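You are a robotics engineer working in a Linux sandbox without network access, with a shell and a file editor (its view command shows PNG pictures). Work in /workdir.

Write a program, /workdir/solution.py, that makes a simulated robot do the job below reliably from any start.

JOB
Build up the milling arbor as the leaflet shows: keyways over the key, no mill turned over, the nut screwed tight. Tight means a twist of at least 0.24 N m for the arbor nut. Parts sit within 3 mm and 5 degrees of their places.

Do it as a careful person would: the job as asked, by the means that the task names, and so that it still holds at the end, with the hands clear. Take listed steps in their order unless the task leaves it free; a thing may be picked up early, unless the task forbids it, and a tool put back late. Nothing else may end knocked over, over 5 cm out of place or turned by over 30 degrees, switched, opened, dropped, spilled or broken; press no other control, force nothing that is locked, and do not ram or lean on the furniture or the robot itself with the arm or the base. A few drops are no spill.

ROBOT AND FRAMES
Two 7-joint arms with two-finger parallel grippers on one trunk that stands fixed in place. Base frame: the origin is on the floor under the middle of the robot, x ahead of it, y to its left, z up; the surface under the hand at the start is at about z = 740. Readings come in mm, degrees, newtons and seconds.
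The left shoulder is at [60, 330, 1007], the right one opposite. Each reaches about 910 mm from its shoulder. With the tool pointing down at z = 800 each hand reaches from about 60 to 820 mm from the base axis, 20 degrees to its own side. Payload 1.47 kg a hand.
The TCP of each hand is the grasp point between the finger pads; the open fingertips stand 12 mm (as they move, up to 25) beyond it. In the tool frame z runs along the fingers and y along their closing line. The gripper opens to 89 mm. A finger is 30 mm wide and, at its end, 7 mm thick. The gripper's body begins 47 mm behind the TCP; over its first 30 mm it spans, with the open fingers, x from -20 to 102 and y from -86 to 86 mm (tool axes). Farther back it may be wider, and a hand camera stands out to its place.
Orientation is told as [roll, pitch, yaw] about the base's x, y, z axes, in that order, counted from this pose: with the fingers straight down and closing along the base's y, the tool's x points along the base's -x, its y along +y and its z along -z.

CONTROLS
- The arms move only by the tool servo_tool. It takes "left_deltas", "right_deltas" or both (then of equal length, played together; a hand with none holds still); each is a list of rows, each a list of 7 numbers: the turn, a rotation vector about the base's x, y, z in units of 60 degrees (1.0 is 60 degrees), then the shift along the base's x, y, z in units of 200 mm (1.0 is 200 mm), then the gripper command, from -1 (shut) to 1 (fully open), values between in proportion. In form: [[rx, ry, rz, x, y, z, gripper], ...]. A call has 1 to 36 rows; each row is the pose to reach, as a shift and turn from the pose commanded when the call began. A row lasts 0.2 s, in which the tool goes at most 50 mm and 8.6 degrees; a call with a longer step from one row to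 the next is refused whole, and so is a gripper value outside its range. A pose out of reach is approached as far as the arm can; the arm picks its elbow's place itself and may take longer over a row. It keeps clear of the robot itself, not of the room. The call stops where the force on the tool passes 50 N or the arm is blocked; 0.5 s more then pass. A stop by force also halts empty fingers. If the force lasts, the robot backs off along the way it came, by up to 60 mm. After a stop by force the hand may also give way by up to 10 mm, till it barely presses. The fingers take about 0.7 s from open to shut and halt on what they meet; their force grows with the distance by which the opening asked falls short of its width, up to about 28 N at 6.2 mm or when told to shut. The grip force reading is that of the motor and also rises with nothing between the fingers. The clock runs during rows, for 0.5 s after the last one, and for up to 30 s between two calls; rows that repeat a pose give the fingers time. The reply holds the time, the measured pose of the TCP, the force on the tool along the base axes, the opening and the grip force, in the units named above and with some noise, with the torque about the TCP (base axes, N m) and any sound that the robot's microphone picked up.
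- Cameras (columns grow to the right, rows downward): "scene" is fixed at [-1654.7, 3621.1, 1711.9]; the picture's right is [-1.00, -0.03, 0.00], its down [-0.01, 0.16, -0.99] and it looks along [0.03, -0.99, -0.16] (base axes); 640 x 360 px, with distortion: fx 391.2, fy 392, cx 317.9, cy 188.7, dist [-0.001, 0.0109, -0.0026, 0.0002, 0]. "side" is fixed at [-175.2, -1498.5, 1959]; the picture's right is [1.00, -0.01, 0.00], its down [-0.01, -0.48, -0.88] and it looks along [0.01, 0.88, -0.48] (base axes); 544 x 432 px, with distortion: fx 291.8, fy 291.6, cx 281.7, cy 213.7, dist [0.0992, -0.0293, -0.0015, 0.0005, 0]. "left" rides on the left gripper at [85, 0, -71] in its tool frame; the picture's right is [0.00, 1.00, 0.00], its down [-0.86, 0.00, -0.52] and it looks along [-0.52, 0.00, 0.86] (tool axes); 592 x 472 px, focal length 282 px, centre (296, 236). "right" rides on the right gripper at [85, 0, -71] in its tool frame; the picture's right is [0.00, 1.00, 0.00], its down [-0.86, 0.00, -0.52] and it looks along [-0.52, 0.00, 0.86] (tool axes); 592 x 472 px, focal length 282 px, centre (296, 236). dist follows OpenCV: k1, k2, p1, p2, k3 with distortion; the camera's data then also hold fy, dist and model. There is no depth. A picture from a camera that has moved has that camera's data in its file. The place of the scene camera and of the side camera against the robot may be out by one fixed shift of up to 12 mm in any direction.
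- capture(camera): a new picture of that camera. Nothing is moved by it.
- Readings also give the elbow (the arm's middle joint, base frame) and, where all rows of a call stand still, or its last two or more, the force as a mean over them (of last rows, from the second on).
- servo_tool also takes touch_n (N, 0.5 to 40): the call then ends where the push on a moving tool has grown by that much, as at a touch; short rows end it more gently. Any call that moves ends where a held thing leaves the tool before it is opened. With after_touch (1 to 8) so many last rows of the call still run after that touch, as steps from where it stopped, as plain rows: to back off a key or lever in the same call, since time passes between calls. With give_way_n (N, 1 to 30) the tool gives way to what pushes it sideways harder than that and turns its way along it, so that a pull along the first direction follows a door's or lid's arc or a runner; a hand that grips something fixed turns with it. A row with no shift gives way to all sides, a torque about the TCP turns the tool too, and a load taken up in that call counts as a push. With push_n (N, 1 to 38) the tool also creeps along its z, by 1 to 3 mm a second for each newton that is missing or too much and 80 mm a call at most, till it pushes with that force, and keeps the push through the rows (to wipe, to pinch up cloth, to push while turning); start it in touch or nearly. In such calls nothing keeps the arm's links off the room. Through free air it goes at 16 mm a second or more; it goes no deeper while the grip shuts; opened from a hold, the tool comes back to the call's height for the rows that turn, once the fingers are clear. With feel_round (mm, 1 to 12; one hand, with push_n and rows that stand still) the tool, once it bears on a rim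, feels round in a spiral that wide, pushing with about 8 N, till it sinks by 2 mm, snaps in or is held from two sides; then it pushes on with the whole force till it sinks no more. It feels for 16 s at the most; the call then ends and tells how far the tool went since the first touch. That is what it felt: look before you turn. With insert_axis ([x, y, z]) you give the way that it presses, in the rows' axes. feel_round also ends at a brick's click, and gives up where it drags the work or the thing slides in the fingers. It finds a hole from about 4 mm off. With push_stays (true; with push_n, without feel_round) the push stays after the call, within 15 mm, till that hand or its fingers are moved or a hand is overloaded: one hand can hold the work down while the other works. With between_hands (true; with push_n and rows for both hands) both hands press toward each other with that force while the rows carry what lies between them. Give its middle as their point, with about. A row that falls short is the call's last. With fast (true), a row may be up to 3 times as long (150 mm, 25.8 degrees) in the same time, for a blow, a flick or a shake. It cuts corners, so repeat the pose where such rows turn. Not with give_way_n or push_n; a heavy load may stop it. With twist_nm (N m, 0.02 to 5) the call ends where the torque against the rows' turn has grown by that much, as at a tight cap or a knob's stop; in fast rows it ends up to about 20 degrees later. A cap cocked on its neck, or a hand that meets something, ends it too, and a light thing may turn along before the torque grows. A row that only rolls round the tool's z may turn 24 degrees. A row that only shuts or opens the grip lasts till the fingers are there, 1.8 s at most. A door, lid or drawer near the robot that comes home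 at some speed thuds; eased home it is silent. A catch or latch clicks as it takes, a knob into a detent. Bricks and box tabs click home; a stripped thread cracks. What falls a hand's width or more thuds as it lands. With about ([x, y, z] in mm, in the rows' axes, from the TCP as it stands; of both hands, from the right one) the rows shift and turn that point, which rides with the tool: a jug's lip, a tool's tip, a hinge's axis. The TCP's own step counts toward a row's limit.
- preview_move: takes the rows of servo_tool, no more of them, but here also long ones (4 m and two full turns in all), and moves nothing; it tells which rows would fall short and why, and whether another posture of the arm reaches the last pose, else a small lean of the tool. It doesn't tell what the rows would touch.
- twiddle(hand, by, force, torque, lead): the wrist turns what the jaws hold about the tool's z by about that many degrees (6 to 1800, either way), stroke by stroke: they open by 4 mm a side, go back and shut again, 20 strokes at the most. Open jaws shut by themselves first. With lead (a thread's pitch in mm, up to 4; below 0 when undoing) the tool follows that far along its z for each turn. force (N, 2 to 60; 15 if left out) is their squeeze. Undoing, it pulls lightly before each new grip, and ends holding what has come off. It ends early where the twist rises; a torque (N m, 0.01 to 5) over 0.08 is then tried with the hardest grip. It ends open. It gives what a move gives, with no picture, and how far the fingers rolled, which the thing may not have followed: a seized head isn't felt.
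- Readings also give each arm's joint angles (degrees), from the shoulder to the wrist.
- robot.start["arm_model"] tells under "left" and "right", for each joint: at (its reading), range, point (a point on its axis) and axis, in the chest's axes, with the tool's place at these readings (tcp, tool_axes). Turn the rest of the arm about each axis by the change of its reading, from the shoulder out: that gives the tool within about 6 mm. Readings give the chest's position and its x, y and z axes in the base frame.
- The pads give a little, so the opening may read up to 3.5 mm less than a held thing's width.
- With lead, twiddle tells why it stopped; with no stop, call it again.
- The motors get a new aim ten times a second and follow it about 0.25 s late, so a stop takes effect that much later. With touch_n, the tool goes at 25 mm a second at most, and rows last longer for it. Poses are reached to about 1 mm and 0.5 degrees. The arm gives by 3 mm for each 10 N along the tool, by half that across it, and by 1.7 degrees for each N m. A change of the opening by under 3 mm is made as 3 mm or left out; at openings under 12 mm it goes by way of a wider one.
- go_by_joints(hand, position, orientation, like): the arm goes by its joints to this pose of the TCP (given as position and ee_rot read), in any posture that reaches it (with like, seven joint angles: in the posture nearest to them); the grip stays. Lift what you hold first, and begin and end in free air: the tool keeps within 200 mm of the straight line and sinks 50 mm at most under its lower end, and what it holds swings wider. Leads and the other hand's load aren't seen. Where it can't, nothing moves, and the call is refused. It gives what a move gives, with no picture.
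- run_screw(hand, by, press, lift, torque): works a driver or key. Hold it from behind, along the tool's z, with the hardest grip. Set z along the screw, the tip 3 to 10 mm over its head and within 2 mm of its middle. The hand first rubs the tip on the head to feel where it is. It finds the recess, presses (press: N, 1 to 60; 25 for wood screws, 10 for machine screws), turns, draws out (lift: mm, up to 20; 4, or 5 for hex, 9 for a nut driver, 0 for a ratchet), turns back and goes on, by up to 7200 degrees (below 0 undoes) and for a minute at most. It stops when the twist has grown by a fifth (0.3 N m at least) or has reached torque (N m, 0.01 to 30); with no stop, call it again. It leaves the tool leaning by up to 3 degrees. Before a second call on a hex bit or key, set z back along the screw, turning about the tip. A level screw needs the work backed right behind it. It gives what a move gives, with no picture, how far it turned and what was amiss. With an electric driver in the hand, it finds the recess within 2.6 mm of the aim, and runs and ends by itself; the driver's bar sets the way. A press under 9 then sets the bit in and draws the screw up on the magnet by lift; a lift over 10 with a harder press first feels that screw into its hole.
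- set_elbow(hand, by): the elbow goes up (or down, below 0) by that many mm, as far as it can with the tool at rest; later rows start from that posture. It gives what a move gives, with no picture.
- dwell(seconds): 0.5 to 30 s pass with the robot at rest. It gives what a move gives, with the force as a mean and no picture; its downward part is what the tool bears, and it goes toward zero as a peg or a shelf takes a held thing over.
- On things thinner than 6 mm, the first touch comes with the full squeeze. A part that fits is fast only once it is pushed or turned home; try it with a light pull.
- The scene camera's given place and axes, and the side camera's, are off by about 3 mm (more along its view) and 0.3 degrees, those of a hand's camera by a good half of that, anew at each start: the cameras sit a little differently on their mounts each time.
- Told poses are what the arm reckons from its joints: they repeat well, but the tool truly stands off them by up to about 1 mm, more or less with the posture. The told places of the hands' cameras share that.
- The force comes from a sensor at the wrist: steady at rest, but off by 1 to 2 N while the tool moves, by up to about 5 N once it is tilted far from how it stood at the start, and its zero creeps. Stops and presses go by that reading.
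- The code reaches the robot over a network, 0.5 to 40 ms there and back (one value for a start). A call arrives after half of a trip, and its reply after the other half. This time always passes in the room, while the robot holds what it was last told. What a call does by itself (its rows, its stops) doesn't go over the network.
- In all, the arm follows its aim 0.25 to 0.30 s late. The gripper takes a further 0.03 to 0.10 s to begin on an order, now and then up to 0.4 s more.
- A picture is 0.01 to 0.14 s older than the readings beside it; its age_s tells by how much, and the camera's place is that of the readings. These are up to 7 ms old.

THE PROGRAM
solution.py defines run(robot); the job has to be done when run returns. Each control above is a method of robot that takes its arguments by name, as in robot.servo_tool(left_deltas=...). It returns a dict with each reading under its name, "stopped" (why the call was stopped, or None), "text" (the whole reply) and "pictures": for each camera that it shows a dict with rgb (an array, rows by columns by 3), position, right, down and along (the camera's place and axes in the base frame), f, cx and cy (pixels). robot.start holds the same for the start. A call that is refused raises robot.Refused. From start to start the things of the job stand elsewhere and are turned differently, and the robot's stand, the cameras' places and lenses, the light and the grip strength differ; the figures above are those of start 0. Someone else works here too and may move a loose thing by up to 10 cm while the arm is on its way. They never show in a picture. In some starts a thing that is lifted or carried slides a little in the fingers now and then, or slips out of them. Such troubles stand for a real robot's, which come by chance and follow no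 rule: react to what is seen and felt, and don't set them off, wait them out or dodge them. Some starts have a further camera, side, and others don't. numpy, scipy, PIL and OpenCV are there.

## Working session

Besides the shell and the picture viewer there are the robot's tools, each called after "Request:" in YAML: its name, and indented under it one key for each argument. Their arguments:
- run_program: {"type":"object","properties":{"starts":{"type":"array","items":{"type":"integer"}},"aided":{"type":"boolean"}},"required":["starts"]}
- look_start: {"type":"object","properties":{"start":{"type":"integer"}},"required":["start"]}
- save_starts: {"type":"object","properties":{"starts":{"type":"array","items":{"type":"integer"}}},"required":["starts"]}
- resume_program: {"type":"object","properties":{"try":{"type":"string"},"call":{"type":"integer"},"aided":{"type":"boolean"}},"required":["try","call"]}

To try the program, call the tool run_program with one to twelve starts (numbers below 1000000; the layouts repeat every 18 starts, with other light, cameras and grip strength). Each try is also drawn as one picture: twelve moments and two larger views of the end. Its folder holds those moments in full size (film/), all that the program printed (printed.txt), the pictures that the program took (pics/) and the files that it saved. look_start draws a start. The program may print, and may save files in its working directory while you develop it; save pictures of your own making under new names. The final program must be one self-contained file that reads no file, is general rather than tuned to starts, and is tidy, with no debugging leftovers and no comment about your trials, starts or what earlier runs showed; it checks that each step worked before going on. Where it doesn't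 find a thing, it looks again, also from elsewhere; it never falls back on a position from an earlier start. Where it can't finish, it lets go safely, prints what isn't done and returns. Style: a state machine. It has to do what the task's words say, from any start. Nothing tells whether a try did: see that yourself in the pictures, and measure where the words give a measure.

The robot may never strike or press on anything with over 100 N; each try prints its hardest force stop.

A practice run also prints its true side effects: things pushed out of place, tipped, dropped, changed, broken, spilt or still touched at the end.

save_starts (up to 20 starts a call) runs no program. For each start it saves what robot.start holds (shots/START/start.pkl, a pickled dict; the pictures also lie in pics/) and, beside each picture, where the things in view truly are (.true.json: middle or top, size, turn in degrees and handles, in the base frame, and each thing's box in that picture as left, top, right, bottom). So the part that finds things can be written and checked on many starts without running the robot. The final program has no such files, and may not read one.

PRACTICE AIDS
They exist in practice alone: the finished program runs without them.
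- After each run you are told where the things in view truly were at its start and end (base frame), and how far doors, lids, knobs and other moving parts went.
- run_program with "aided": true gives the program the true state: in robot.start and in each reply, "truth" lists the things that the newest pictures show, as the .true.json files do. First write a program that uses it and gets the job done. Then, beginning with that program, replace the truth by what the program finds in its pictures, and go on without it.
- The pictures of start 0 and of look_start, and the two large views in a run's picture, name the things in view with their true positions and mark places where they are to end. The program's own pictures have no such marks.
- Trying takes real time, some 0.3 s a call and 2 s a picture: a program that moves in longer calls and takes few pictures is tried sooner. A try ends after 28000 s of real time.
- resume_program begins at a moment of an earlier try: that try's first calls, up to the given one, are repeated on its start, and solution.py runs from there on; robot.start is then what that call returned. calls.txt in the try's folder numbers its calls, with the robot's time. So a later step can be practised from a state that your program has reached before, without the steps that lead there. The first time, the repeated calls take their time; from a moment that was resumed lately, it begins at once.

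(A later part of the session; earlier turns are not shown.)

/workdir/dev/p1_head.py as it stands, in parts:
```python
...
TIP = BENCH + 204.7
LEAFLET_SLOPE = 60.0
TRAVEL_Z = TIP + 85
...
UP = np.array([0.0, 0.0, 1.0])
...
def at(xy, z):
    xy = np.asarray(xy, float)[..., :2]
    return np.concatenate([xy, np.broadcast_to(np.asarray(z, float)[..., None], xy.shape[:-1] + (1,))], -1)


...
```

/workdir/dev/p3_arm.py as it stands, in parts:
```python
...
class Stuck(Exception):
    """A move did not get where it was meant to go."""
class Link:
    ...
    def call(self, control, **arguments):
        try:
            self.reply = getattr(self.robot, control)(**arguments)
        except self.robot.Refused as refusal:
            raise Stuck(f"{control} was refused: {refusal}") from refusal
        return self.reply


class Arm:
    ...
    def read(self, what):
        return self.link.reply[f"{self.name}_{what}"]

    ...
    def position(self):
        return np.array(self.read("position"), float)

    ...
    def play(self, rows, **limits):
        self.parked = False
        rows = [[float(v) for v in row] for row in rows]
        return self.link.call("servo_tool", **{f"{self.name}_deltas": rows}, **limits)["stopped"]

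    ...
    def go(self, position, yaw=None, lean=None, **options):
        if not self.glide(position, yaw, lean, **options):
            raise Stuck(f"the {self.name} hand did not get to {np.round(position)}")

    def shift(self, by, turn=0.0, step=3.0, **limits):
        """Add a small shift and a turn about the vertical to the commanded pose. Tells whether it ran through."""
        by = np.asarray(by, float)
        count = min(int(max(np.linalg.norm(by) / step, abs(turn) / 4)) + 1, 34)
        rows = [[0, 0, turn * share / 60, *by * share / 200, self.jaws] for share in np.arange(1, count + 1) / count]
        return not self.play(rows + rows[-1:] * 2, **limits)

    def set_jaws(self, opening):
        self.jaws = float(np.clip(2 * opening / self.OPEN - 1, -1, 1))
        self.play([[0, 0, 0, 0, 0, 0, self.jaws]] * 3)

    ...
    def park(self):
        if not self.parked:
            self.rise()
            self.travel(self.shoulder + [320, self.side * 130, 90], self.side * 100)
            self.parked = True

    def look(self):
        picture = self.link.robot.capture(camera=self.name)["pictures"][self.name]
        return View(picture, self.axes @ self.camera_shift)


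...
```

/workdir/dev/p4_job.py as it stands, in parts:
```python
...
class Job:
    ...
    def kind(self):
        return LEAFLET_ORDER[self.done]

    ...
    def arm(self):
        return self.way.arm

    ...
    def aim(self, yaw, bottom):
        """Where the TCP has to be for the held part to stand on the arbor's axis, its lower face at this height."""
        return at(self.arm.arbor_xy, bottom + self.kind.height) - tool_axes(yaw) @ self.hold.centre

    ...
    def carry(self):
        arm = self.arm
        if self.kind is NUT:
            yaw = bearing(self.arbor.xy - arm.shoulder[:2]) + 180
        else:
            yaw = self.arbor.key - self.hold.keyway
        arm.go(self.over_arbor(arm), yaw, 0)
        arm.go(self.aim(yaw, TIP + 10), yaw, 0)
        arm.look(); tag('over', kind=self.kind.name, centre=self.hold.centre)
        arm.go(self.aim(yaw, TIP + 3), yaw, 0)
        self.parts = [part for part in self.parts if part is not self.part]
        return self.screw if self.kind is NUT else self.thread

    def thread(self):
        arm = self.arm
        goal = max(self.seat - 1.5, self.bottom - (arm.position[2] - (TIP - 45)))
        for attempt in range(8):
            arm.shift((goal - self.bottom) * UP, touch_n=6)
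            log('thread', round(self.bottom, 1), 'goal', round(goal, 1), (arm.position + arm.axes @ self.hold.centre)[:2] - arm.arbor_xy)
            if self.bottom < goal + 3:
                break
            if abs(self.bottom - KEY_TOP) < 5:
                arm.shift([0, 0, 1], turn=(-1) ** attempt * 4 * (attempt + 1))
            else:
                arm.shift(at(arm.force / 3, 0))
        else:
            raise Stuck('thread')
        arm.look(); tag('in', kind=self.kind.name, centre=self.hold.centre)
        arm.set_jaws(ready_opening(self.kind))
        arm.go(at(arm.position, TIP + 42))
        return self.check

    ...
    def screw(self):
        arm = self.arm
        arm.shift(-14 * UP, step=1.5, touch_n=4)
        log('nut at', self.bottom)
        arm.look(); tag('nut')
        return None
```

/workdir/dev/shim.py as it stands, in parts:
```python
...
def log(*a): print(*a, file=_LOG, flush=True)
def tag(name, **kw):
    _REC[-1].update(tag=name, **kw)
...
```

```bash
cd /workdir; L=$(ls -d runs/* | tail -1)/log.txt; grep -A40 "nut at" $L | cut -c1-520
```

```text
nut at 942.112280934164
20 capture left 4
21 capture left 5
[('short collar', [590.0, 50.0, 891.0], -89.0, 0), ('long collar', [590.0, 50.0, 926.0], -89.0, 0), ('running bush', [590.0, 50.0, 907.0], -89.0, 0), ('arbor nut', [590.0, 50.0, 949.0], -67.0, 0)]
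22 613.0 twidd l {'by': 720, 'force': 15, 'torque': 0.4, 'lead': 1.75} [589.7, 49.9, 964.3] [-0.6, 0.0, 151.0] F [-0.8, -0.2, 0.2] T [0.03, -0.12, 0.0] w 47.6 0.1 q [19, 26, 10, 83, -5, 71, 2] ['fingers rolled: 720.0', 'strokes: 6']
23 capture left 6
[('short collar', [590.0, 50.0, 891.0], -89.0, 0), ('long collar', [590.0, 50.0, 926.0], -89.0, 0), ('running bush', [590.0, 50.0, 907.0], -89.0, 0), ('arbor nut', [590.0, 50.0, 946.0], -68.0, 0)]
bottom 939.0128310816666
24 663.8 twidd l {'by': 720, 'force': 15, 'torque': 0.4, 'lead': 1.75} [590.1, 49.2, 961.1] [-1.3, -0.3, 151.4] F [-0.4, -0.1, 0.0] T [0.01, -0.06, 0.0] w 47.6 0.1 q [20, 26, 10, 82, -6, 71, 3] ['fingers rolled: 720.0', 'strokes: 6']
25 capture left 7
[('short collar', [590.0, 50.0, 891.0], -89.0, 0), ('long collar', [590.0, 50.0, 926.0], -89.0, 0), ('running bush', [590.0, 50.0, 907.0], -89.0, 0), ('arbor nut', [590.0, 50.0, 943.0], -67.0, 0)]
bottom 935.8164262061078
26 715.3 twidd l {'by': 720, 'force': 15, 'torque': 0.4, 'lead': 1.75} [589.7, 49.2, 958.4] [-0.2, -1.6, 69.1] F [-0.6, -0.3, -0.2] T [0.04, -0.1, 0.0] w 47.6 0.1 q [11, 27, 22, 83, -12, 71, -75] ['fingers rolled: 610.0', 'strokes: 6', 'stopped: it turns too hard, or the strokes slip, at about 0.36 N m']
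27 capture left 8
[('short collar', [590.0, 50.0, 891.0], -91.0, 0), ('long collar', [590.0, 50.0, 926.0], -91.0, 0), ('running bush', [590.0, 50.0, 907.0], -91.0, 0), ('arbor nut', [590.0, 50.0, 941.0], 39.0, 0)]
bottom 933.1228356304438
28 716.4 servo l  [590.1, 50.1, 969.4] [0.6, -1.5, 69.2] F [2.5, -1.2, -1.9] T [0.07, 0.05, 0.03] w 31.6 28.4 q [11, 27, 22, 80, -12, 74, -75] ['stops so far: 1, the hardest at 50 N', 'stopped in row 3 (left hand): the force on the tool passed its limit at 50 N (the readings are from after the stop); the commanded pose is now the measured one']
Traceback (most recent call last):
  File "solution.py", line 644, in run
    L.go(at(L.position,1000)); near()
    ~~~~^^^^^^^^^^^^^^^^^^^^^
  File "solution.py", line 233, in go
    raise Stuck(f"the {self.name} hand did not get to {np.round(position)}")
<run_path>.Stuck: the left hand did not get to [ 590.   49. 1000.]
```

```bash
cd /workdir/dev; python3 - <<'EOF'
s=open('p4_job.py').read()
s=s.replace("""        goal = max(self.seat - 1.5, self.bottom - (arm.position[2] - (TIP - 45)))
        for attempt in range(8):
            arm.shift((goal - self.bottom) * UP, touch_n=6)""","""        goal = max(self.seat - 1.5, self.bottom - (arm.position[2] - (TIP - 45)))
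        arm.shift((TIP - 8 - self.bottom) * UP, touch_n=4)
        for attempt in range(8):
            arm.shift((goal - self.bottom) * UP, touch_n=11)""")
s=s.replace("if self.bottom < goal + 3:","if self.bottom < goal + 5.5:")
s=s.replace("""        arm.look(); tag('nut')
        return None""","""        arm.look(); tag('nut')
        yaw = arm.yaw
        for k in range(4):
            reply = self.link.call("twiddle", hand=arm.name, by=720 if k < 2 else 1000, force=15, torque=0.4, lead=1.5)
            arm.jaws = 2 * arm.opening / arm.OPEN - 1
            arm.go(at(self.aim(yaw, 0), arm.position[2]), yaw, 0)
            if 'too hard' in reply['text']:
                break
        arm.set_jaws(0)
        arm.play([[0, 0, -k * 1.0 / 60, 0, 0, 0, -1] for k in range(1, 31)], twist_nm=0.33)
        arm.set_jaws(50)
        arm.go(at(arm.position, TIP + 42))
        arm.look(); tag('end')
        log([(t['name'],t['centre'],t['yaw'],t['tilt']) for t in _STATE['truth'] if t['centre'][2]>785])
        arm.park()
        return None""")
s=s.replace("""        arm.go(self.aim(yaw, TIP + 10), yaw, 0)
""","""        if arm.opening < self.kind.diameter - 5:
            arm.look(); tag('lost')
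            raise Stuck('lost')
        arm.go(self.aim(yaw, TIP + 10), yaw, 0)
""")
open('p4_job.py','w').write(s)
s=open('aid.py').read().replace("c-b*85","c-b*96").replace("a*190","a*210"); open('aid.py','w').write(s)
s=open('p1_head.py').read().replace("LEAFLET_SLOPE = 60.0","LEAFLET_SLOPE = 63.0"); open('p1_head.py','w').write(s)
EOF
cat p1_head.py p3_arm.py p4_job.py aid.py shim.py > ../solution.py
```

```text
(no output)
```

Request:
run_program:
  starts: [2,3,4,5,7,8,10,17]
  aided: true

```text
start 2: the program ran to its end; ended at 775 s after 370 calls; force stops 0; side effects: none; picture: runs/008_start2/film.png
truly, at the start (base frame, mm): long collar middle [707.0, 312.0, 748.0], turned 37.0 degrees; side mill middle [714.0, -60.0, 745.0], turned 100.0 degrees; short collar middle [482.0, 69.0, 744.0], turned -128.0 degrees; slab mill middle [449.0, -3.0, 750.0], turned 52.0 degrees; short collar middle [386.0, 48.0, 744.0], turned 143.0 degrees; side mill middle [694.0, -401.0, 745.0], turned -85.0 degrees; long collar middle [714.0, 126.0, 748.0], turned 0.0 degrees; angle mill middle [516.0, -120.0, 745.0], turned -150.0 degrees; short collar middle [780.0, 256.0, 744.0], turned -17.0 degrees; running bush middle [545.0, -411.0, 751.0], turned -23.0 degrees; long collar middle [489.0, 352.0, 748.0], turned 96.0 degrees; arbor nut middle [622.0, 186.0, 747.0], turned -147.0 degrees
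truly, at the end (base frame, mm): side mill middle [590.0, 0.0, 855.0], turned -92.0 degrees; slab mill middle [590.0, 0.0, 831.0], turned -92.0 degrees; side mill middle [590.0, 0.0, 807.0], turned -92.0 degrees; angle mill middle [590.0, 0.0, 881.0], turned -94.0 degrees; running bush middle [590.0, 0.0, 907.0], turned -95.0 degrees; long collar middle [590.0, 0.0, 926.0], turned -96.0 degrees; arbor nut middle [590.0, 0.0, 941.0], turned -84.0 degrees

start 3: the program ran to its end; ended at 395 s after 238 calls; force stops 0; side effects: none; picture: runs/008_start3/film.png
truly, at the start (base frame, mm): long collar middle [455.0, -117.0, 748.0], turned 117.0 degrees; side mill middle [768.0, -408.0, 745.0], turned 84.0 degrees; short collar middle [738.0, 166.0, 744.0], turned -20.0 degrees; slab mill middle [591.0, -330.0, 750.0], turned 48.0 degrees; short collar middle [544.0, 223.0, 744.0], turned -20.0 degrees; side mill middle [431.0, -366.0, 745.0], turned 50.0 degrees; long collar middle [544.0, 292.0, 748.0], turned 110.0 degrees; angle mill middle [487.0, -238.0, 745.0], turned 92.0 degrees; short collar middle [708.0, -60.0, 744.0], turned 151.0 degrees; running bush middle [611.0, -227.0, 751.0], turned 160.0 degrees; long collar middle [452.0, 91.0, 748.0], turned -94.0 degrees; arbor nut middle [671.0, 303.0, 747.0], turned -65.0 degrees
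truly, at the end (base frame, mm): side mill middle [590.0, -50.0, 855.0], turned -90.0 degrees; slab mill middle [590.0, -50.0, 831.0], turned -90.0 degrees; side mill middle [590.0, -50.0, 807.0], turned -89.0 degrees; angle mill middle [487.0, -240.0, 745.0], turned 90.0 degrees; running bush middle [611.0, -227.0, 751.0], turned 160.0 degrees; leaflet middle [878.0, -66.0, 873.0], turned -92.0 degrees
EXC Stuck('the left hand did not get to [ 487. -238.  798.]')

start 4: the program ran to its end; ended at 728 s after 363 calls; force stops 0; side effects: none; picture: runs/008_start4/film.png
truly, at the start (base frame, mm): side mill middle [507.0, -374.0, 745.0], turned -138.0 degrees; short collar middle [634.0, -97.0, 744.0], turned 133.0 degrees; slab mill middle [676.0, -277.0, 750.0], turned 165.0 degrees; short collar middle [745.0, -158.0, 744.0], turned -116.0 degrees; side mill middle [577.0, -543.0, 745.0], turned -42.0 degrees; long collar middle [620.0, 165.0, 748.0], turned 99.0 degrees; angle mill middle [758.0, -469.0, 745.0], turned 168.0 degrees; short collar middle [511.0, 113.0, 744.0], turned 174.0 degrees; running bush middle [689.0, -347.0, 751.0], turned 55.0 degrees; long collar middle [455.0, 77.0, 748.0], turned -24.0 degrees; arbor nut middle [662.0, 44.0, 747.0], turned 27.0 degrees
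truly, at the end (base frame, mm): side mill middle [590.0, -250.0, 807.0], turned -91.0 degrees; slab mill middle [590.0, -250.0, 831.0], turned -92.0 degrees; side mill middle [590.0, -250.0, 855.0], turned -92.0 degrees; long collar middle [590.0, -250.0, 926.0], turned -94.0 degrees; running bush middle [590.0, -250.0, 907.0], turned -93.0 degrees; arbor nut middle [590.0, -250.0, 941.0], turned 134.0 degrees

start 5: the program ran to its end; ended at 744 s after 383 calls; force stops 0; side effects: none; picture: runs/008_start5/film.png
truly, at the start (base frame, mm): long collar middle [495.0, 417.0, 748.0], turned 16.0 degrees; side mill middle [519.0, 14.0, 745.0], turned 9.0 degrees; short collar middle [520.0, 135.0, 744.0], turned 82.0 degrees; slab mill middle [494.0, -213.0, 750.0], turned 81.0 degrees; short collar middle [757.0, 94.0, 744.0], turned -113.0 degrees; side mill middle [734.0, -82.0, 745.0], turned -151.0 degrees; long collar middle [703.0, 237.0, 748.0], turned -35.0 degrees; angle mill middle [489.0, -102.0, 745.0], turned -136.0 degrees; short collar middle [731.0, 163.0, 744.0], turned -49.0 degrees; running bush middle [656.0, -203.0, 751.0], turned 102.0 degrees; long collar middle [509.0, 206.0, 748.0], turned -30.0 degrees; arbor nut middle [707.0, 307.0, 747.0], turned -2.0 degrees
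truly, at the end (base frame, mm): long collar middle [640.0, 0.0, 926.0], turned -92.0 degrees; side mill middle [640.0, 0.0, 807.0], turned -91.0 degrees; slab mill middle [640.0, 0.0, 831.0], turned -89.0 degrees; side mill middle [640.0, 0.0, 855.0], turned -92.0 degrees; angle mill middle [640.0, 0.0, 881.0], turned -91.0 degrees; running bush middle [640.0, 0.0, 907.0], turned -92.0 degrees; arbor nut middle [640.0, 0.0, 941.0], turned 79.0 degrees

start 7: the program ran to its end; ended at 109 s after 69 calls; force stops 0; side effects: none; picture: runs/008_start7/film.png
truly, at the start (base frame, mm): long collar middle [719.0, 228.0, 748.0], turned -154.0 degrees; side mill middle [769.0, 55.0, 745.0], turned 87.0 degrees; short collar middle [788.0, 439.0, 744.0], turned -121.0 degrees; slab mill middle [619.0, -218.0, 750.0], turned 153.0 degrees; short collar middle [567.0, 288.0, 744.0], turned 4.0 degrees; side mill middle [603.0, -23.0, 745.0], turned 108.0 degrees; long collar middle [600.0, 342.0, 748.0], turned 169.0 degrees; angle mill middle [501.0, -76.0, 745.0], turned 86.0 degrees; short collar middle [637.0, 259.0, 744.0], turned -1.0 degrees; running bush middle [759.0, -91.0, 751.0], turned 145.0 degrees; long collar middle [694.0, 298.0, 748.0], turned -138.0 degrees; arbor nut middle [679.0, 431.0, 747.0], turned -154.0 degrees
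truly, at the end (base frame, mm): side mill middle [769.0, 55.0, 745.0], turned 87.0 degrees; slab mill middle [619.0, -218.0, 750.0], turned 153.0 degrees; side mill middle [690.0, -22.0, 757.0], turned -13.0 degrees; angle mill middle [501.0, -76.0, 745.0], turned 86.0 degrees; running bush middle [759.0, -91.0, 751.0], turned 145.0 degrees; leaflet middle [929.0, 150.0, 873.0], turned -91.0 degrees; cover nut middle [620.0, -580.0, 747.0], turned 90.0 degrees
EXC Stuck('the left hand did not get to [ 640.  100. 1030.]')

start 8: the program ran to its end; ended at 744 s after 371 calls; force stops 0; side effects: none; picture: runs/008_start8/film.png
truly, at the start (base frame, mm): long collar middle [553.0, -49.0, 748.0], turned 132.0 degrees; side mill middle [617.0, -255.0, 745.0], turned 57.0 degrees; short collar middle [605.0, 199.0, 744.0], turned 38.0 degrees; slab mill middle [729.0, 30.0, 750.0], turned -88.0 degrees; short collar middle [520.0, 298.0, 744.0], turned 67.0 degrees; side mill middle [716.0, -91.0, 745.0], turned 101.0 degrees; long collar middle [653.0, -46.0, 748.0], turned -105.0 degrees; angle mill middle [500.0, 109.0, 745.0], turned -35.0 degrees; short collar middle [695.0, 153.0, 744.0], turned -137.0 degrees; running bush middle [564.0, -125.0, 751.0], turned -15.0 degrees; long collar middle [684.0, 240.0, 748.0], turned -116.0 degrees; arbor nut middle [565.0, 384.0, 747.0], turned 64.0 degrees
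truly, at the end (base frame, mm): side mill middle [590.0, 50.0, 855.0], turned -91.0 degrees; slab mill middle [590.0, 50.0, 831.0], turned -92.0 degrees; side mill middle [590.0, 50.0, 807.0], turned -90.0 degrees; angle mill middle [590.0, 50.0, 881.0], turned -92.0 degrees; running bush middle [590.0, 50.0, 907.0], turned -93.0 degrees; long collar middle [590.0, 50.0, 926.0], turned -93.0 degrees; arbor nut middle [590.0, 50.0, 941.0], turned 137.0 degrees; cover nut middle [570.0, -630.0, 747.0], turned 90.0 degrees

start 10: the program ran to its end; ended at 573 s after 350 calls; force stops 0; side effects: none; picture: runs/008_start10/film.png
truly, at the start (base frame, mm): long collar middle [546.0, 414.0, 748.0], turned -55.0 degrees; side mill middle [664.0, 183.0, 745.0], turned 18.0 degrees; short collar middle [633.0, 328.0, 744.0], turned 70.0 degrees; slab mill middle [632.0, -271.0, 750.0], turned -13.0 degrees; short collar middle [541.0, 311.0, 744.0], turned -18.0 degrees; side mill middle [570.0, -115.0, 745.0], turned -67.0 degrees; long collar middle [639.0, 483.0, 748.0], turned -126.0 degrees; angle mill middle [653.0, -154.0, 745.0], turned -164.0 degrees; short collar middle [682.0, 110.0, 744.0], turned 119.0 degrees; running bush middle [770.0, -149.0, 751.0], turned 3.0 degrees; long collar middle [446.0, 237.0, 748.0], turned 47.0 degrees; arbor nut middle [554.0, 207.0, 747.0], turned 7.0 degrees
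truly, at the end (base frame, mm): long collar middle [583.0, 215.0, 748.0], turned -98.0 degrees; leaflet middle [868.0, 123.0, 873.0], turned -99.0 degrees; cover nut middle [570.0, -580.0, 747.0], turned 90.0 degrees
EXC Stuck('the left hand did not get to [ 590.  100. 1030.]')

start 17: the program ran to its end; ended at 410 s after 256 calls; force stops 0; side effects: none; picture: runs/008_start17/film.png
truly, at the start (base frame, mm): long collar middle [537.0, 103.0, 748.0], turned 119.0 degrees; side mill middle [644.0, 37.0, 745.0], turned -159.0 degrees; short collar middle [790.0, -47.0, 744.0], turned 155.0 degrees; slab mill middle [520.0, -127.0, 750.0], turned 125.0 degrees; short collar middle [704.0, -38.0, 744.0], turned -31.0 degrees; side mill middle [761.0, -262.0, 745.0], turned -134.0 degrees; long collar middle [596.0, 301.0, 748.0], turned -117.0 degrees; angle mill middle [499.0, -357.0, 745.0], turned 92.0 degrees; short collar middle [516.0, -14.0, 744.0], turned 18.0 degrees; running bush middle [592.0, -228.0, 751.0], turned -3.0 degrees; long collar middle [666.0, 111.0, 748.0], turned -150.0 degrees; arbor nut middle [485.0, 120.0, 747.0], turned 89.0 degrees
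truly, at the end (base frame, mm): side mill middle [640.0, -100.0, 807.0], turned -90.0 degrees; short collar middle [790.0, -47.0, 744.0], turned 155.0 degrees; slab mill middle [640.0, -100.0, 831.0], turned -92.0 degrees; side mill middle [640.0, -100.0, 855.0], turned -90.0 degrees; long collar middle [596.0, 301.0, 748.0], turned -117.0 degrees; angle mill middle [640.0, -100.0, 881.0], turned -91.0 degrees; running bush middle [592.0, -228.0, 751.0], turned -3.0 degrees; long collar middle [640.0, -100.0, 868.0], turned -89.0 degrees; arbor nut middle [485.0, 120.0, 747.0], turned 89.0 degrees; leaflet middle [938.0, -56.0, 873.0], turned -85.0 degrees
EXC ValueError('min() iterable argument is empty')
```

```bash
cd /workdir; ls; ls dev runs; wc -l dev/*.py; cat dev/p1_head.py
```

```text
dev
pics
runs
shots
solution.py
start0
view
dev:
aid.py
lib0.py
lib1.py
p1_head.py
p3_arm.py
p4_job.py
shim.py
truths.py
vw.py

runs:
002_start0
003_start0
004_start0
005_start0
005_start1
005_start7
006_start9
007_start9
008_start10
008_start17
008_start2
008_start3
008_start4
008_start5
008_start7
008_start8
   21 dev/aid.py
   33 dev/lib0.py
   53 dev/lib1.py
   99 dev/p1_head.py
  252 dev/p3_arm.py
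  238 dev/p4_job.py
   37 dev/shim.py
    7 dev/truths.py
   20 dev/vw.py
  760 total
"""Build up the milling arbor: collars, mills and bush in the leaflet's order, then the nut.

Lengths are in mm, angles in degrees and forces in N, in the robot's base frame unless said otherwise.
The job is run by the state machine `Job`; each state returns the next one.
"""
from dataclasses import dataclass, field

import cv2
import numpy as np
from scipy import ndimage, optimize
from scipy.spatial.transform import Rotation


# ---------------------------------------------------------------- the kit

@dataclass(frozen=True)
class Kind:
    name: str
    diameter: float
    height: float


LONG = Kind("long collar", 27, 16)
SHORT = Kind("short collar", 27, 9)
SIDE = Kind("side mill", 52, 10)
SLAB = Kind("slab mill", 42, 20)
ANGLE = Kind("angle mill", 48, 11)
BUSH = Kind("running bush", 36, 22)
NUT = Kind("arbor nut", 32, 14)
KINDS = (LONG, SHORT, SIDE, SLAB, ANGLE, BUSH, NUT)
LEAFLET_ORDER = (LONG, SIDE, SHORT, SLAB, SHORT, SIDE, LONG, ANGLE, SHORT, BUSH, LONG, NUT)

BENCH = 740.0
PLATE_TOP = BENCH + 10
PLATE_HALF = np.array([32.0, 55.0])     # along the key's direction, across it
FIRST_SEAT = BENCH + 46
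KEY_TOP = BENCH + 148
SHOULDER = BENCH + 192
TIP = BENCH + 204.7
LEAFLET_SLOPE = 63.0
TRAVEL_Z = TIP + 85


# ---------------------------------------------------------------- geometry

UP = np.array([0.0, 0.0, 1.0])


def wrap(angle):
    return (angle + 180.0) % 360.0 - 180.0


def heading(angle):
    angle = np.radians(angle)
    return np.stack([np.cos(angle), np.sin(angle)], -1)


def bearing(vector):
    return np.degrees(np.arctan2(vector[1], vector[0]))


def at(xy, z):
    xy = np.asarray(xy, float)[..., :2]
    return np.concatenate([xy, np.broadcast_to(np.asarray(z, float)[..., None], xy.shape[:-1] + (1,))], -1)


def tool_axes(yaw, lean=0.0, roll=0.0):
    return Rotation.from_euler("xyz", [roll, lean, yaw], degrees=True).as_matrix() * [-1, 1, -1]


def fingertip(opening):
    """How far the fingertips stand beyond the TCP; the fingers swing on links of 55 mm."""
    return np.sqrt(55.0 ** 2 - (opening / 2 - 9.0) ** 2) - 30.0


@dataclass
class Part:
    kind: Kind
    xy: np.ndarray
    keyway: float = None        # bearing of the keyway, once seen from near


@dataclass
class Arbor:
    xy: np.ndarray
    key: float                  # bearing of the key


@dataclass
class Leaflet:
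    """The leaflet's lower edge on the bench, from its right end to its left."""
    right: np.ndarray
    left: np.ndarray

    @property
    def back(self):
        return heading(bearing(self.left - self.right) - 90)
```

```bash
cd /workdir; cat dev/p3_arm.py
```

```text
# ---------------------------------------------------------------- the arms

class Stuck(Exception):
    """A move did not get where it was meant to go."""


class Link:
    """The robot and its latest readings."""

    def __init__(self, robot):
        self.robot = robot
        self.reply = robot.start

    def call(self, control, **arguments):
        try:
            self.reply = getattr(self.robot, control)(**arguments)
        except self.robot.Refused as refusal:
            raise Stuck(f"{control} was refused: {refusal}") from refusal
        return self.reply


class Arm:
    UPPER, FORE, WRIST_OUT, WRIST_UP = 297.7, 351.2, 76.0, 247.0
    STRETCH = 638.0             # greatest distance from shoulder to wrist that is used
    ROLL_LIMIT = 160.0          # of the last joint
    OPEN = 88.9

    def __init__(self, link, name):
        self.link, self.name = link, name
        self.side = 1 if name == "left" else -1
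        chest = np.array(link.reply["chest position"], float)
        self.shoulder = chest + link.reply["arm_model"][name]["point"][0]
        self.jaws = 1.0
        self.camera_shift = np.zeros(3)     # the camera's error, in the tool's axes
        self.arbor_xy = None                # where this arm finds the arbor's axis
        self.parked = False

    def read(self, what):
        return self.link.reply[f"{self.name}_{what}"]

    @property
    def position(self):
        return np.array(self.read("position"), float)

    @property
    def axes(self):
        roll, lean, yaw = self.read("ee_rot")
        return tool_axes(yaw, lean, roll)

    @property
    def yaw(self):
        return self.read("ee_rot")[2]

    @property
    def lean(self):
        return self.read("ee_rot")[1]

    @property
    def opening(self):
        return self.read("gripper_width")

    @property
    def force(self):
        return np.array(self.read("force"), float)

    def wrist(self, position, axes):
        along = axes[:, 2]
        flange = position - self.WRIST_UP * along
        out = flange - self.shoulder
        out -= along * (out @ along)
        return flange - self.WRIST_OUT * out / np.linalg.norm(out)

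    def reaches(self, position, axes):
        return 230 < np.linalg.norm(self.wrist(position, axes) - self.shoulder) < self.STRETCH

    def last_joint(self, xy, yaw):
        return wrap(self.side * (yaw - bearing(xy[:2] - self.shoulder[:2])) - 180)

    def posture(self, position, yaw, lean):
        """Joint angles for this pose with the elbow straight up, clear of everything on the bench."""
        axes = tool_axes(yaw, lean)
        arm = self.wrist(position, axes) - self.shoulder
        span = min(np.linalg.norm(arm), self.UPPER + self.FORE - 1)
        lift = np.arccos((self.UPPER ** 2 + span ** 2 - self.FORE ** 2) / (2 * self.UPPER * span))
        bend = np.arccos((span ** 2 - self.UPPER ** 2 - self.FORE ** 2) / (2 * self.UPPER * self.FORE))
        second = 79.8 - np.degrees(np.arcsin(arm[2] / span) + lift)
        fourth = 23.0 + np.degrees(bend)
        outward = np.degrees(np.arcsin(axes[:2, 2] @ heading(bearing(arm))))
        return [-self.side * bearing(arm), second, 0.0, fourth, 0.0, 180 - second - fourth - outward,
                self.last_joint(position, yaw)]

    def travel(self, position, yaw, lean=0.0):
        """Go by the joints to a pose high over the bench."""
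        self.parked = False
        self.link.call("go_by_joints", hand=self.name, position=[float(v) for v in position],
                       orientation=[0.0, float(lean), float(wrap(yaw))],
                       like=[float(v) for v in self.posture(position, yaw, lean)])
        if np.linalg.norm(self.position - position) > 6:
            raise Stuck(f"the {self.name} hand did not get to {np.round(position)}")

    def play(self, rows, **limits):
        self.parked = False
        rows = [[float(v) for v in row] for row in rows]
        return self.link.call("servo_tool", **{f"{self.name}_deltas": rows}, **limits)["stopped"]

    def glide(self, position, yaw=None, lean=None, step=35.0, **limits):
        """Go in a straight line, turning the way that the last joint allows. Tells whether it got there."""
        position = np.asarray(position, float)
        lean = self.lean if lean is None else lean
        turn = 0.0
        if yaw is not None:
            turn = wrap(yaw - self.yaw)
            swing = wrap(bearing(position - self.shoulder) - bearing(self.position - self.shoulder))
            joint = self.read("joint angles")[6] + self.side * (turn - swing)
            if abs(turn) > 10:
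                turn += self.side * 360 * np.round((self.last_joint(position, yaw) - joint) / 360)
        while True:
            start, axes, yaw_now, lean_now = self.position, self.axes, self.yaw, self.lean
            count = int(max(np.linalg.norm(position - start) / step, np.hypot(turn, lean - lean_now) / 7.5)) + 1
            now = min(count, 34 if abs(turn) < 160 else int(count * 160 / abs(turn)), 34)
            rows = []
            for share in np.arange(1, now + 1) / count:
                goal = tool_axes(yaw_now + share * turn, lean_now + share * (lean - lean_now))
                spin = Rotation.from_matrix(goal @ axes.T).as_rotvec(degrees=True)
                rows.append([*spin / 60, *(position - start) * share / 200, self.jaws])
            if self.play(rows + rows[-1:] * (2 if now == count else 0), **limits):
                return False
            if now == count:
                return np.linalg.norm(self.position - position) < 5
            turn -= turn * now / count + wrap(self.yaw - yaw_now - turn * now / count)

    def go(self, position, yaw=None, lean=None, **options):
        if not self.glide(position, yaw, lean, **options):
            raise Stuck(f"the {self.name} hand did not get to {np.round(position)}")

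    def shift(self, by, turn=0.0, step=3.0, **limits):
        """Add a small shift and a turn about the vertical to the commanded pose. Tells whether it ran through."""
        by = np.asarray(by, float)
        count = min(int(max(np.linalg.norm(by) / step, abs(turn) / 4)) + 1, 34)
        rows = [[0, 0, turn * share / 60, *by * share / 200, self.jaws] for share in np.arange(1, count + 1) / count]
        return not self.play(rows + rows[-1:] * 2, **limits)

    def set_jaws(self, opening):
        self.jaws = float(np.clip(2 * opening / self.OPEN - 1, -1, 1))
        self.play([[0, 0, 0, 0, 0, 0, self.jaws]] * 3)

    def rise(self):
        """Go up to the travelling height, drawing in as far as the arm needs to."""
        if self.position[2] < TRAVEL_Z - 10:
            self.go(self.entry(self.position, self.axes))

    def entry(self, position, axes):
        """The nearest place within reach at travelling height."""
        point = at(position, TRAVEL_Z)
        inward = at(heading(bearing(self.shoulder - point)), 0)
        while np.linalg.norm(self.wrist(point, axes) - self.shoulder) > self.STRETCH - 5:
            point = point + 4 * inward
        return point

    def park(self):
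        if not self.parked:
            self.rise()
            self.travel(self.shoulder + [320, self.side * 130, 90], self.side * 100)
            self.parked = True

    def look(self):
        picture = self.link.robot.capture(camera=self.name)["pictures"][self.name]
        return View(picture, self.axes @ self.camera_shift)


# ---------------------------------------------------------------- planning

def hand_boxes(opening):
    """Fingers, knuckles, body and camera as boxes in the tool's frame: lower and upper corners."""
    finger, knuckle = opening / 2 + 12, 57 + opening / 3
    lower = [[-16, -finger, -20], [-18, -knuckle, -70], [-42, -56, -215], [30, -18, -125]]
    upper = [[16, finger, 25], [18, knuckle, -15], [42, 56, -45], [114, 18, -60]]
    return np.array(lower, float), np.array(upper, float)


def obstacles(arbor, leaflet, parts):
    """Everything on the bench as balls: rows of x, y, z and radius."""
    balls = [[*arbor.xy, z, 28 if z < KEY_TOP + 30 else 17] for z in np.arange(BENCH + 20, TIP - 5, 12)]
    along, across = heading(arbor.key), heading(arbor.key + 90)
    for a in np.linspace(-1, 1, 5):
        for b in np.linspace(-1, 1, 9):
            spot = arbor.xy + a * (PLATE_HALF[0] - 7) * along + b * (PLATE_HALF[1] - 7) * across
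            balls.append([*spot, PLATE_TOP, 9])
    for part in parts:
        balls.append([*part.xy, BENCH + part.kind.height / 2, part.kind.diameter / 2])
    if leaflet is not None:
        run, rise = heading(LEAFLET_SLOPE)
        for foot in np.linspace(leaflet.right, leaflet.left, 22):
            for up in np.arange(0, 310, 18):
                balls.append([*(foot + (up * run + 8) * leaflet.back), BENCH + up * rise, 14])
    return np.array(balls)


def clearance(arm, position, axes, opening, balls):
    lower, upper = hand_boxes(opening)
    local = ((balls[:, :3] - position) @ axes)[:, None]
    to_hand = np.linalg.norm(np.maximum(np.maximum(lower - local, local - upper), 0), axis=2).min(1)
    to_wrist = np.linalg.norm(balls[:, :3] - arm.wrist(position, axes), axis=1) - 45
    return (np.minimum(to_hand, to_wrist) - balls[:, 3]).min()


@dataclass
class Approach:
    """A way for a hand to come down on a spot of the bench."""
    arm: Arm
    yaw: float
    lean: float
    cost: float = 0.0
    hover: np.ndarray = field(default=None, repr=False)
    entry: np.ndarray = field(default=None, repr=False)


HOVER = 38.0


def ready_opening(kind):
    return kind.diameter + 14


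def grasp_point(xy, kind, yaw, lean):
    """The TCP's place when the ready fingers touch the bench beside the part; a leaning hand uses its low corner."""
    axes = tool_axes(yaw, lean)
    tips = axes[:, 2] * fingertip(ready_opening(kind))
    corner = axes[:, 0] * np.sign(-axes[2, 0])
    return at(xy - tips[:2] - min(abs(lean), 7) * corner[:2], BENCH - tips[2] - 15 * corner[2])


def approaches(arm, xy, kind, leans, balls):
    """All free ways for this arm to come down on a part."""
    opening = ready_opening(kind)
    near = balls[np.linalg.norm(balls[:, :2] - xy, axis=1) < 300]
    for lean in leans:
        for yaw in np.arange(-180.0, 180.0, 10.0):
            axes = tool_axes(yaw, lean)
            point = grasp_point(xy, kind, yaw, lean)
            hover = point + HOVER * UP
            joint = abs(arm.last_joint(point, yaw))
            if joint > arm.ROLL_LIMIT or not (arm.reaches(point, axes) and arm.reaches(hover, axes)):
                continue
            entry = arm.entry(hover, axes)
            way = [point, *np.linspace(hover, entry, 7)]
            room = min(clearance(arm, spot, axes, opening, near) for spot in way) if len(near) else np.inf
            if room > 3:
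                cost = 2 * abs(lean) + max(25 - room, 0) + 3 * max(10 - room, 0) + max(joint - 120, 0) / 8
                yield Approach(arm, yaw, lean, cost, hover, entry)
```

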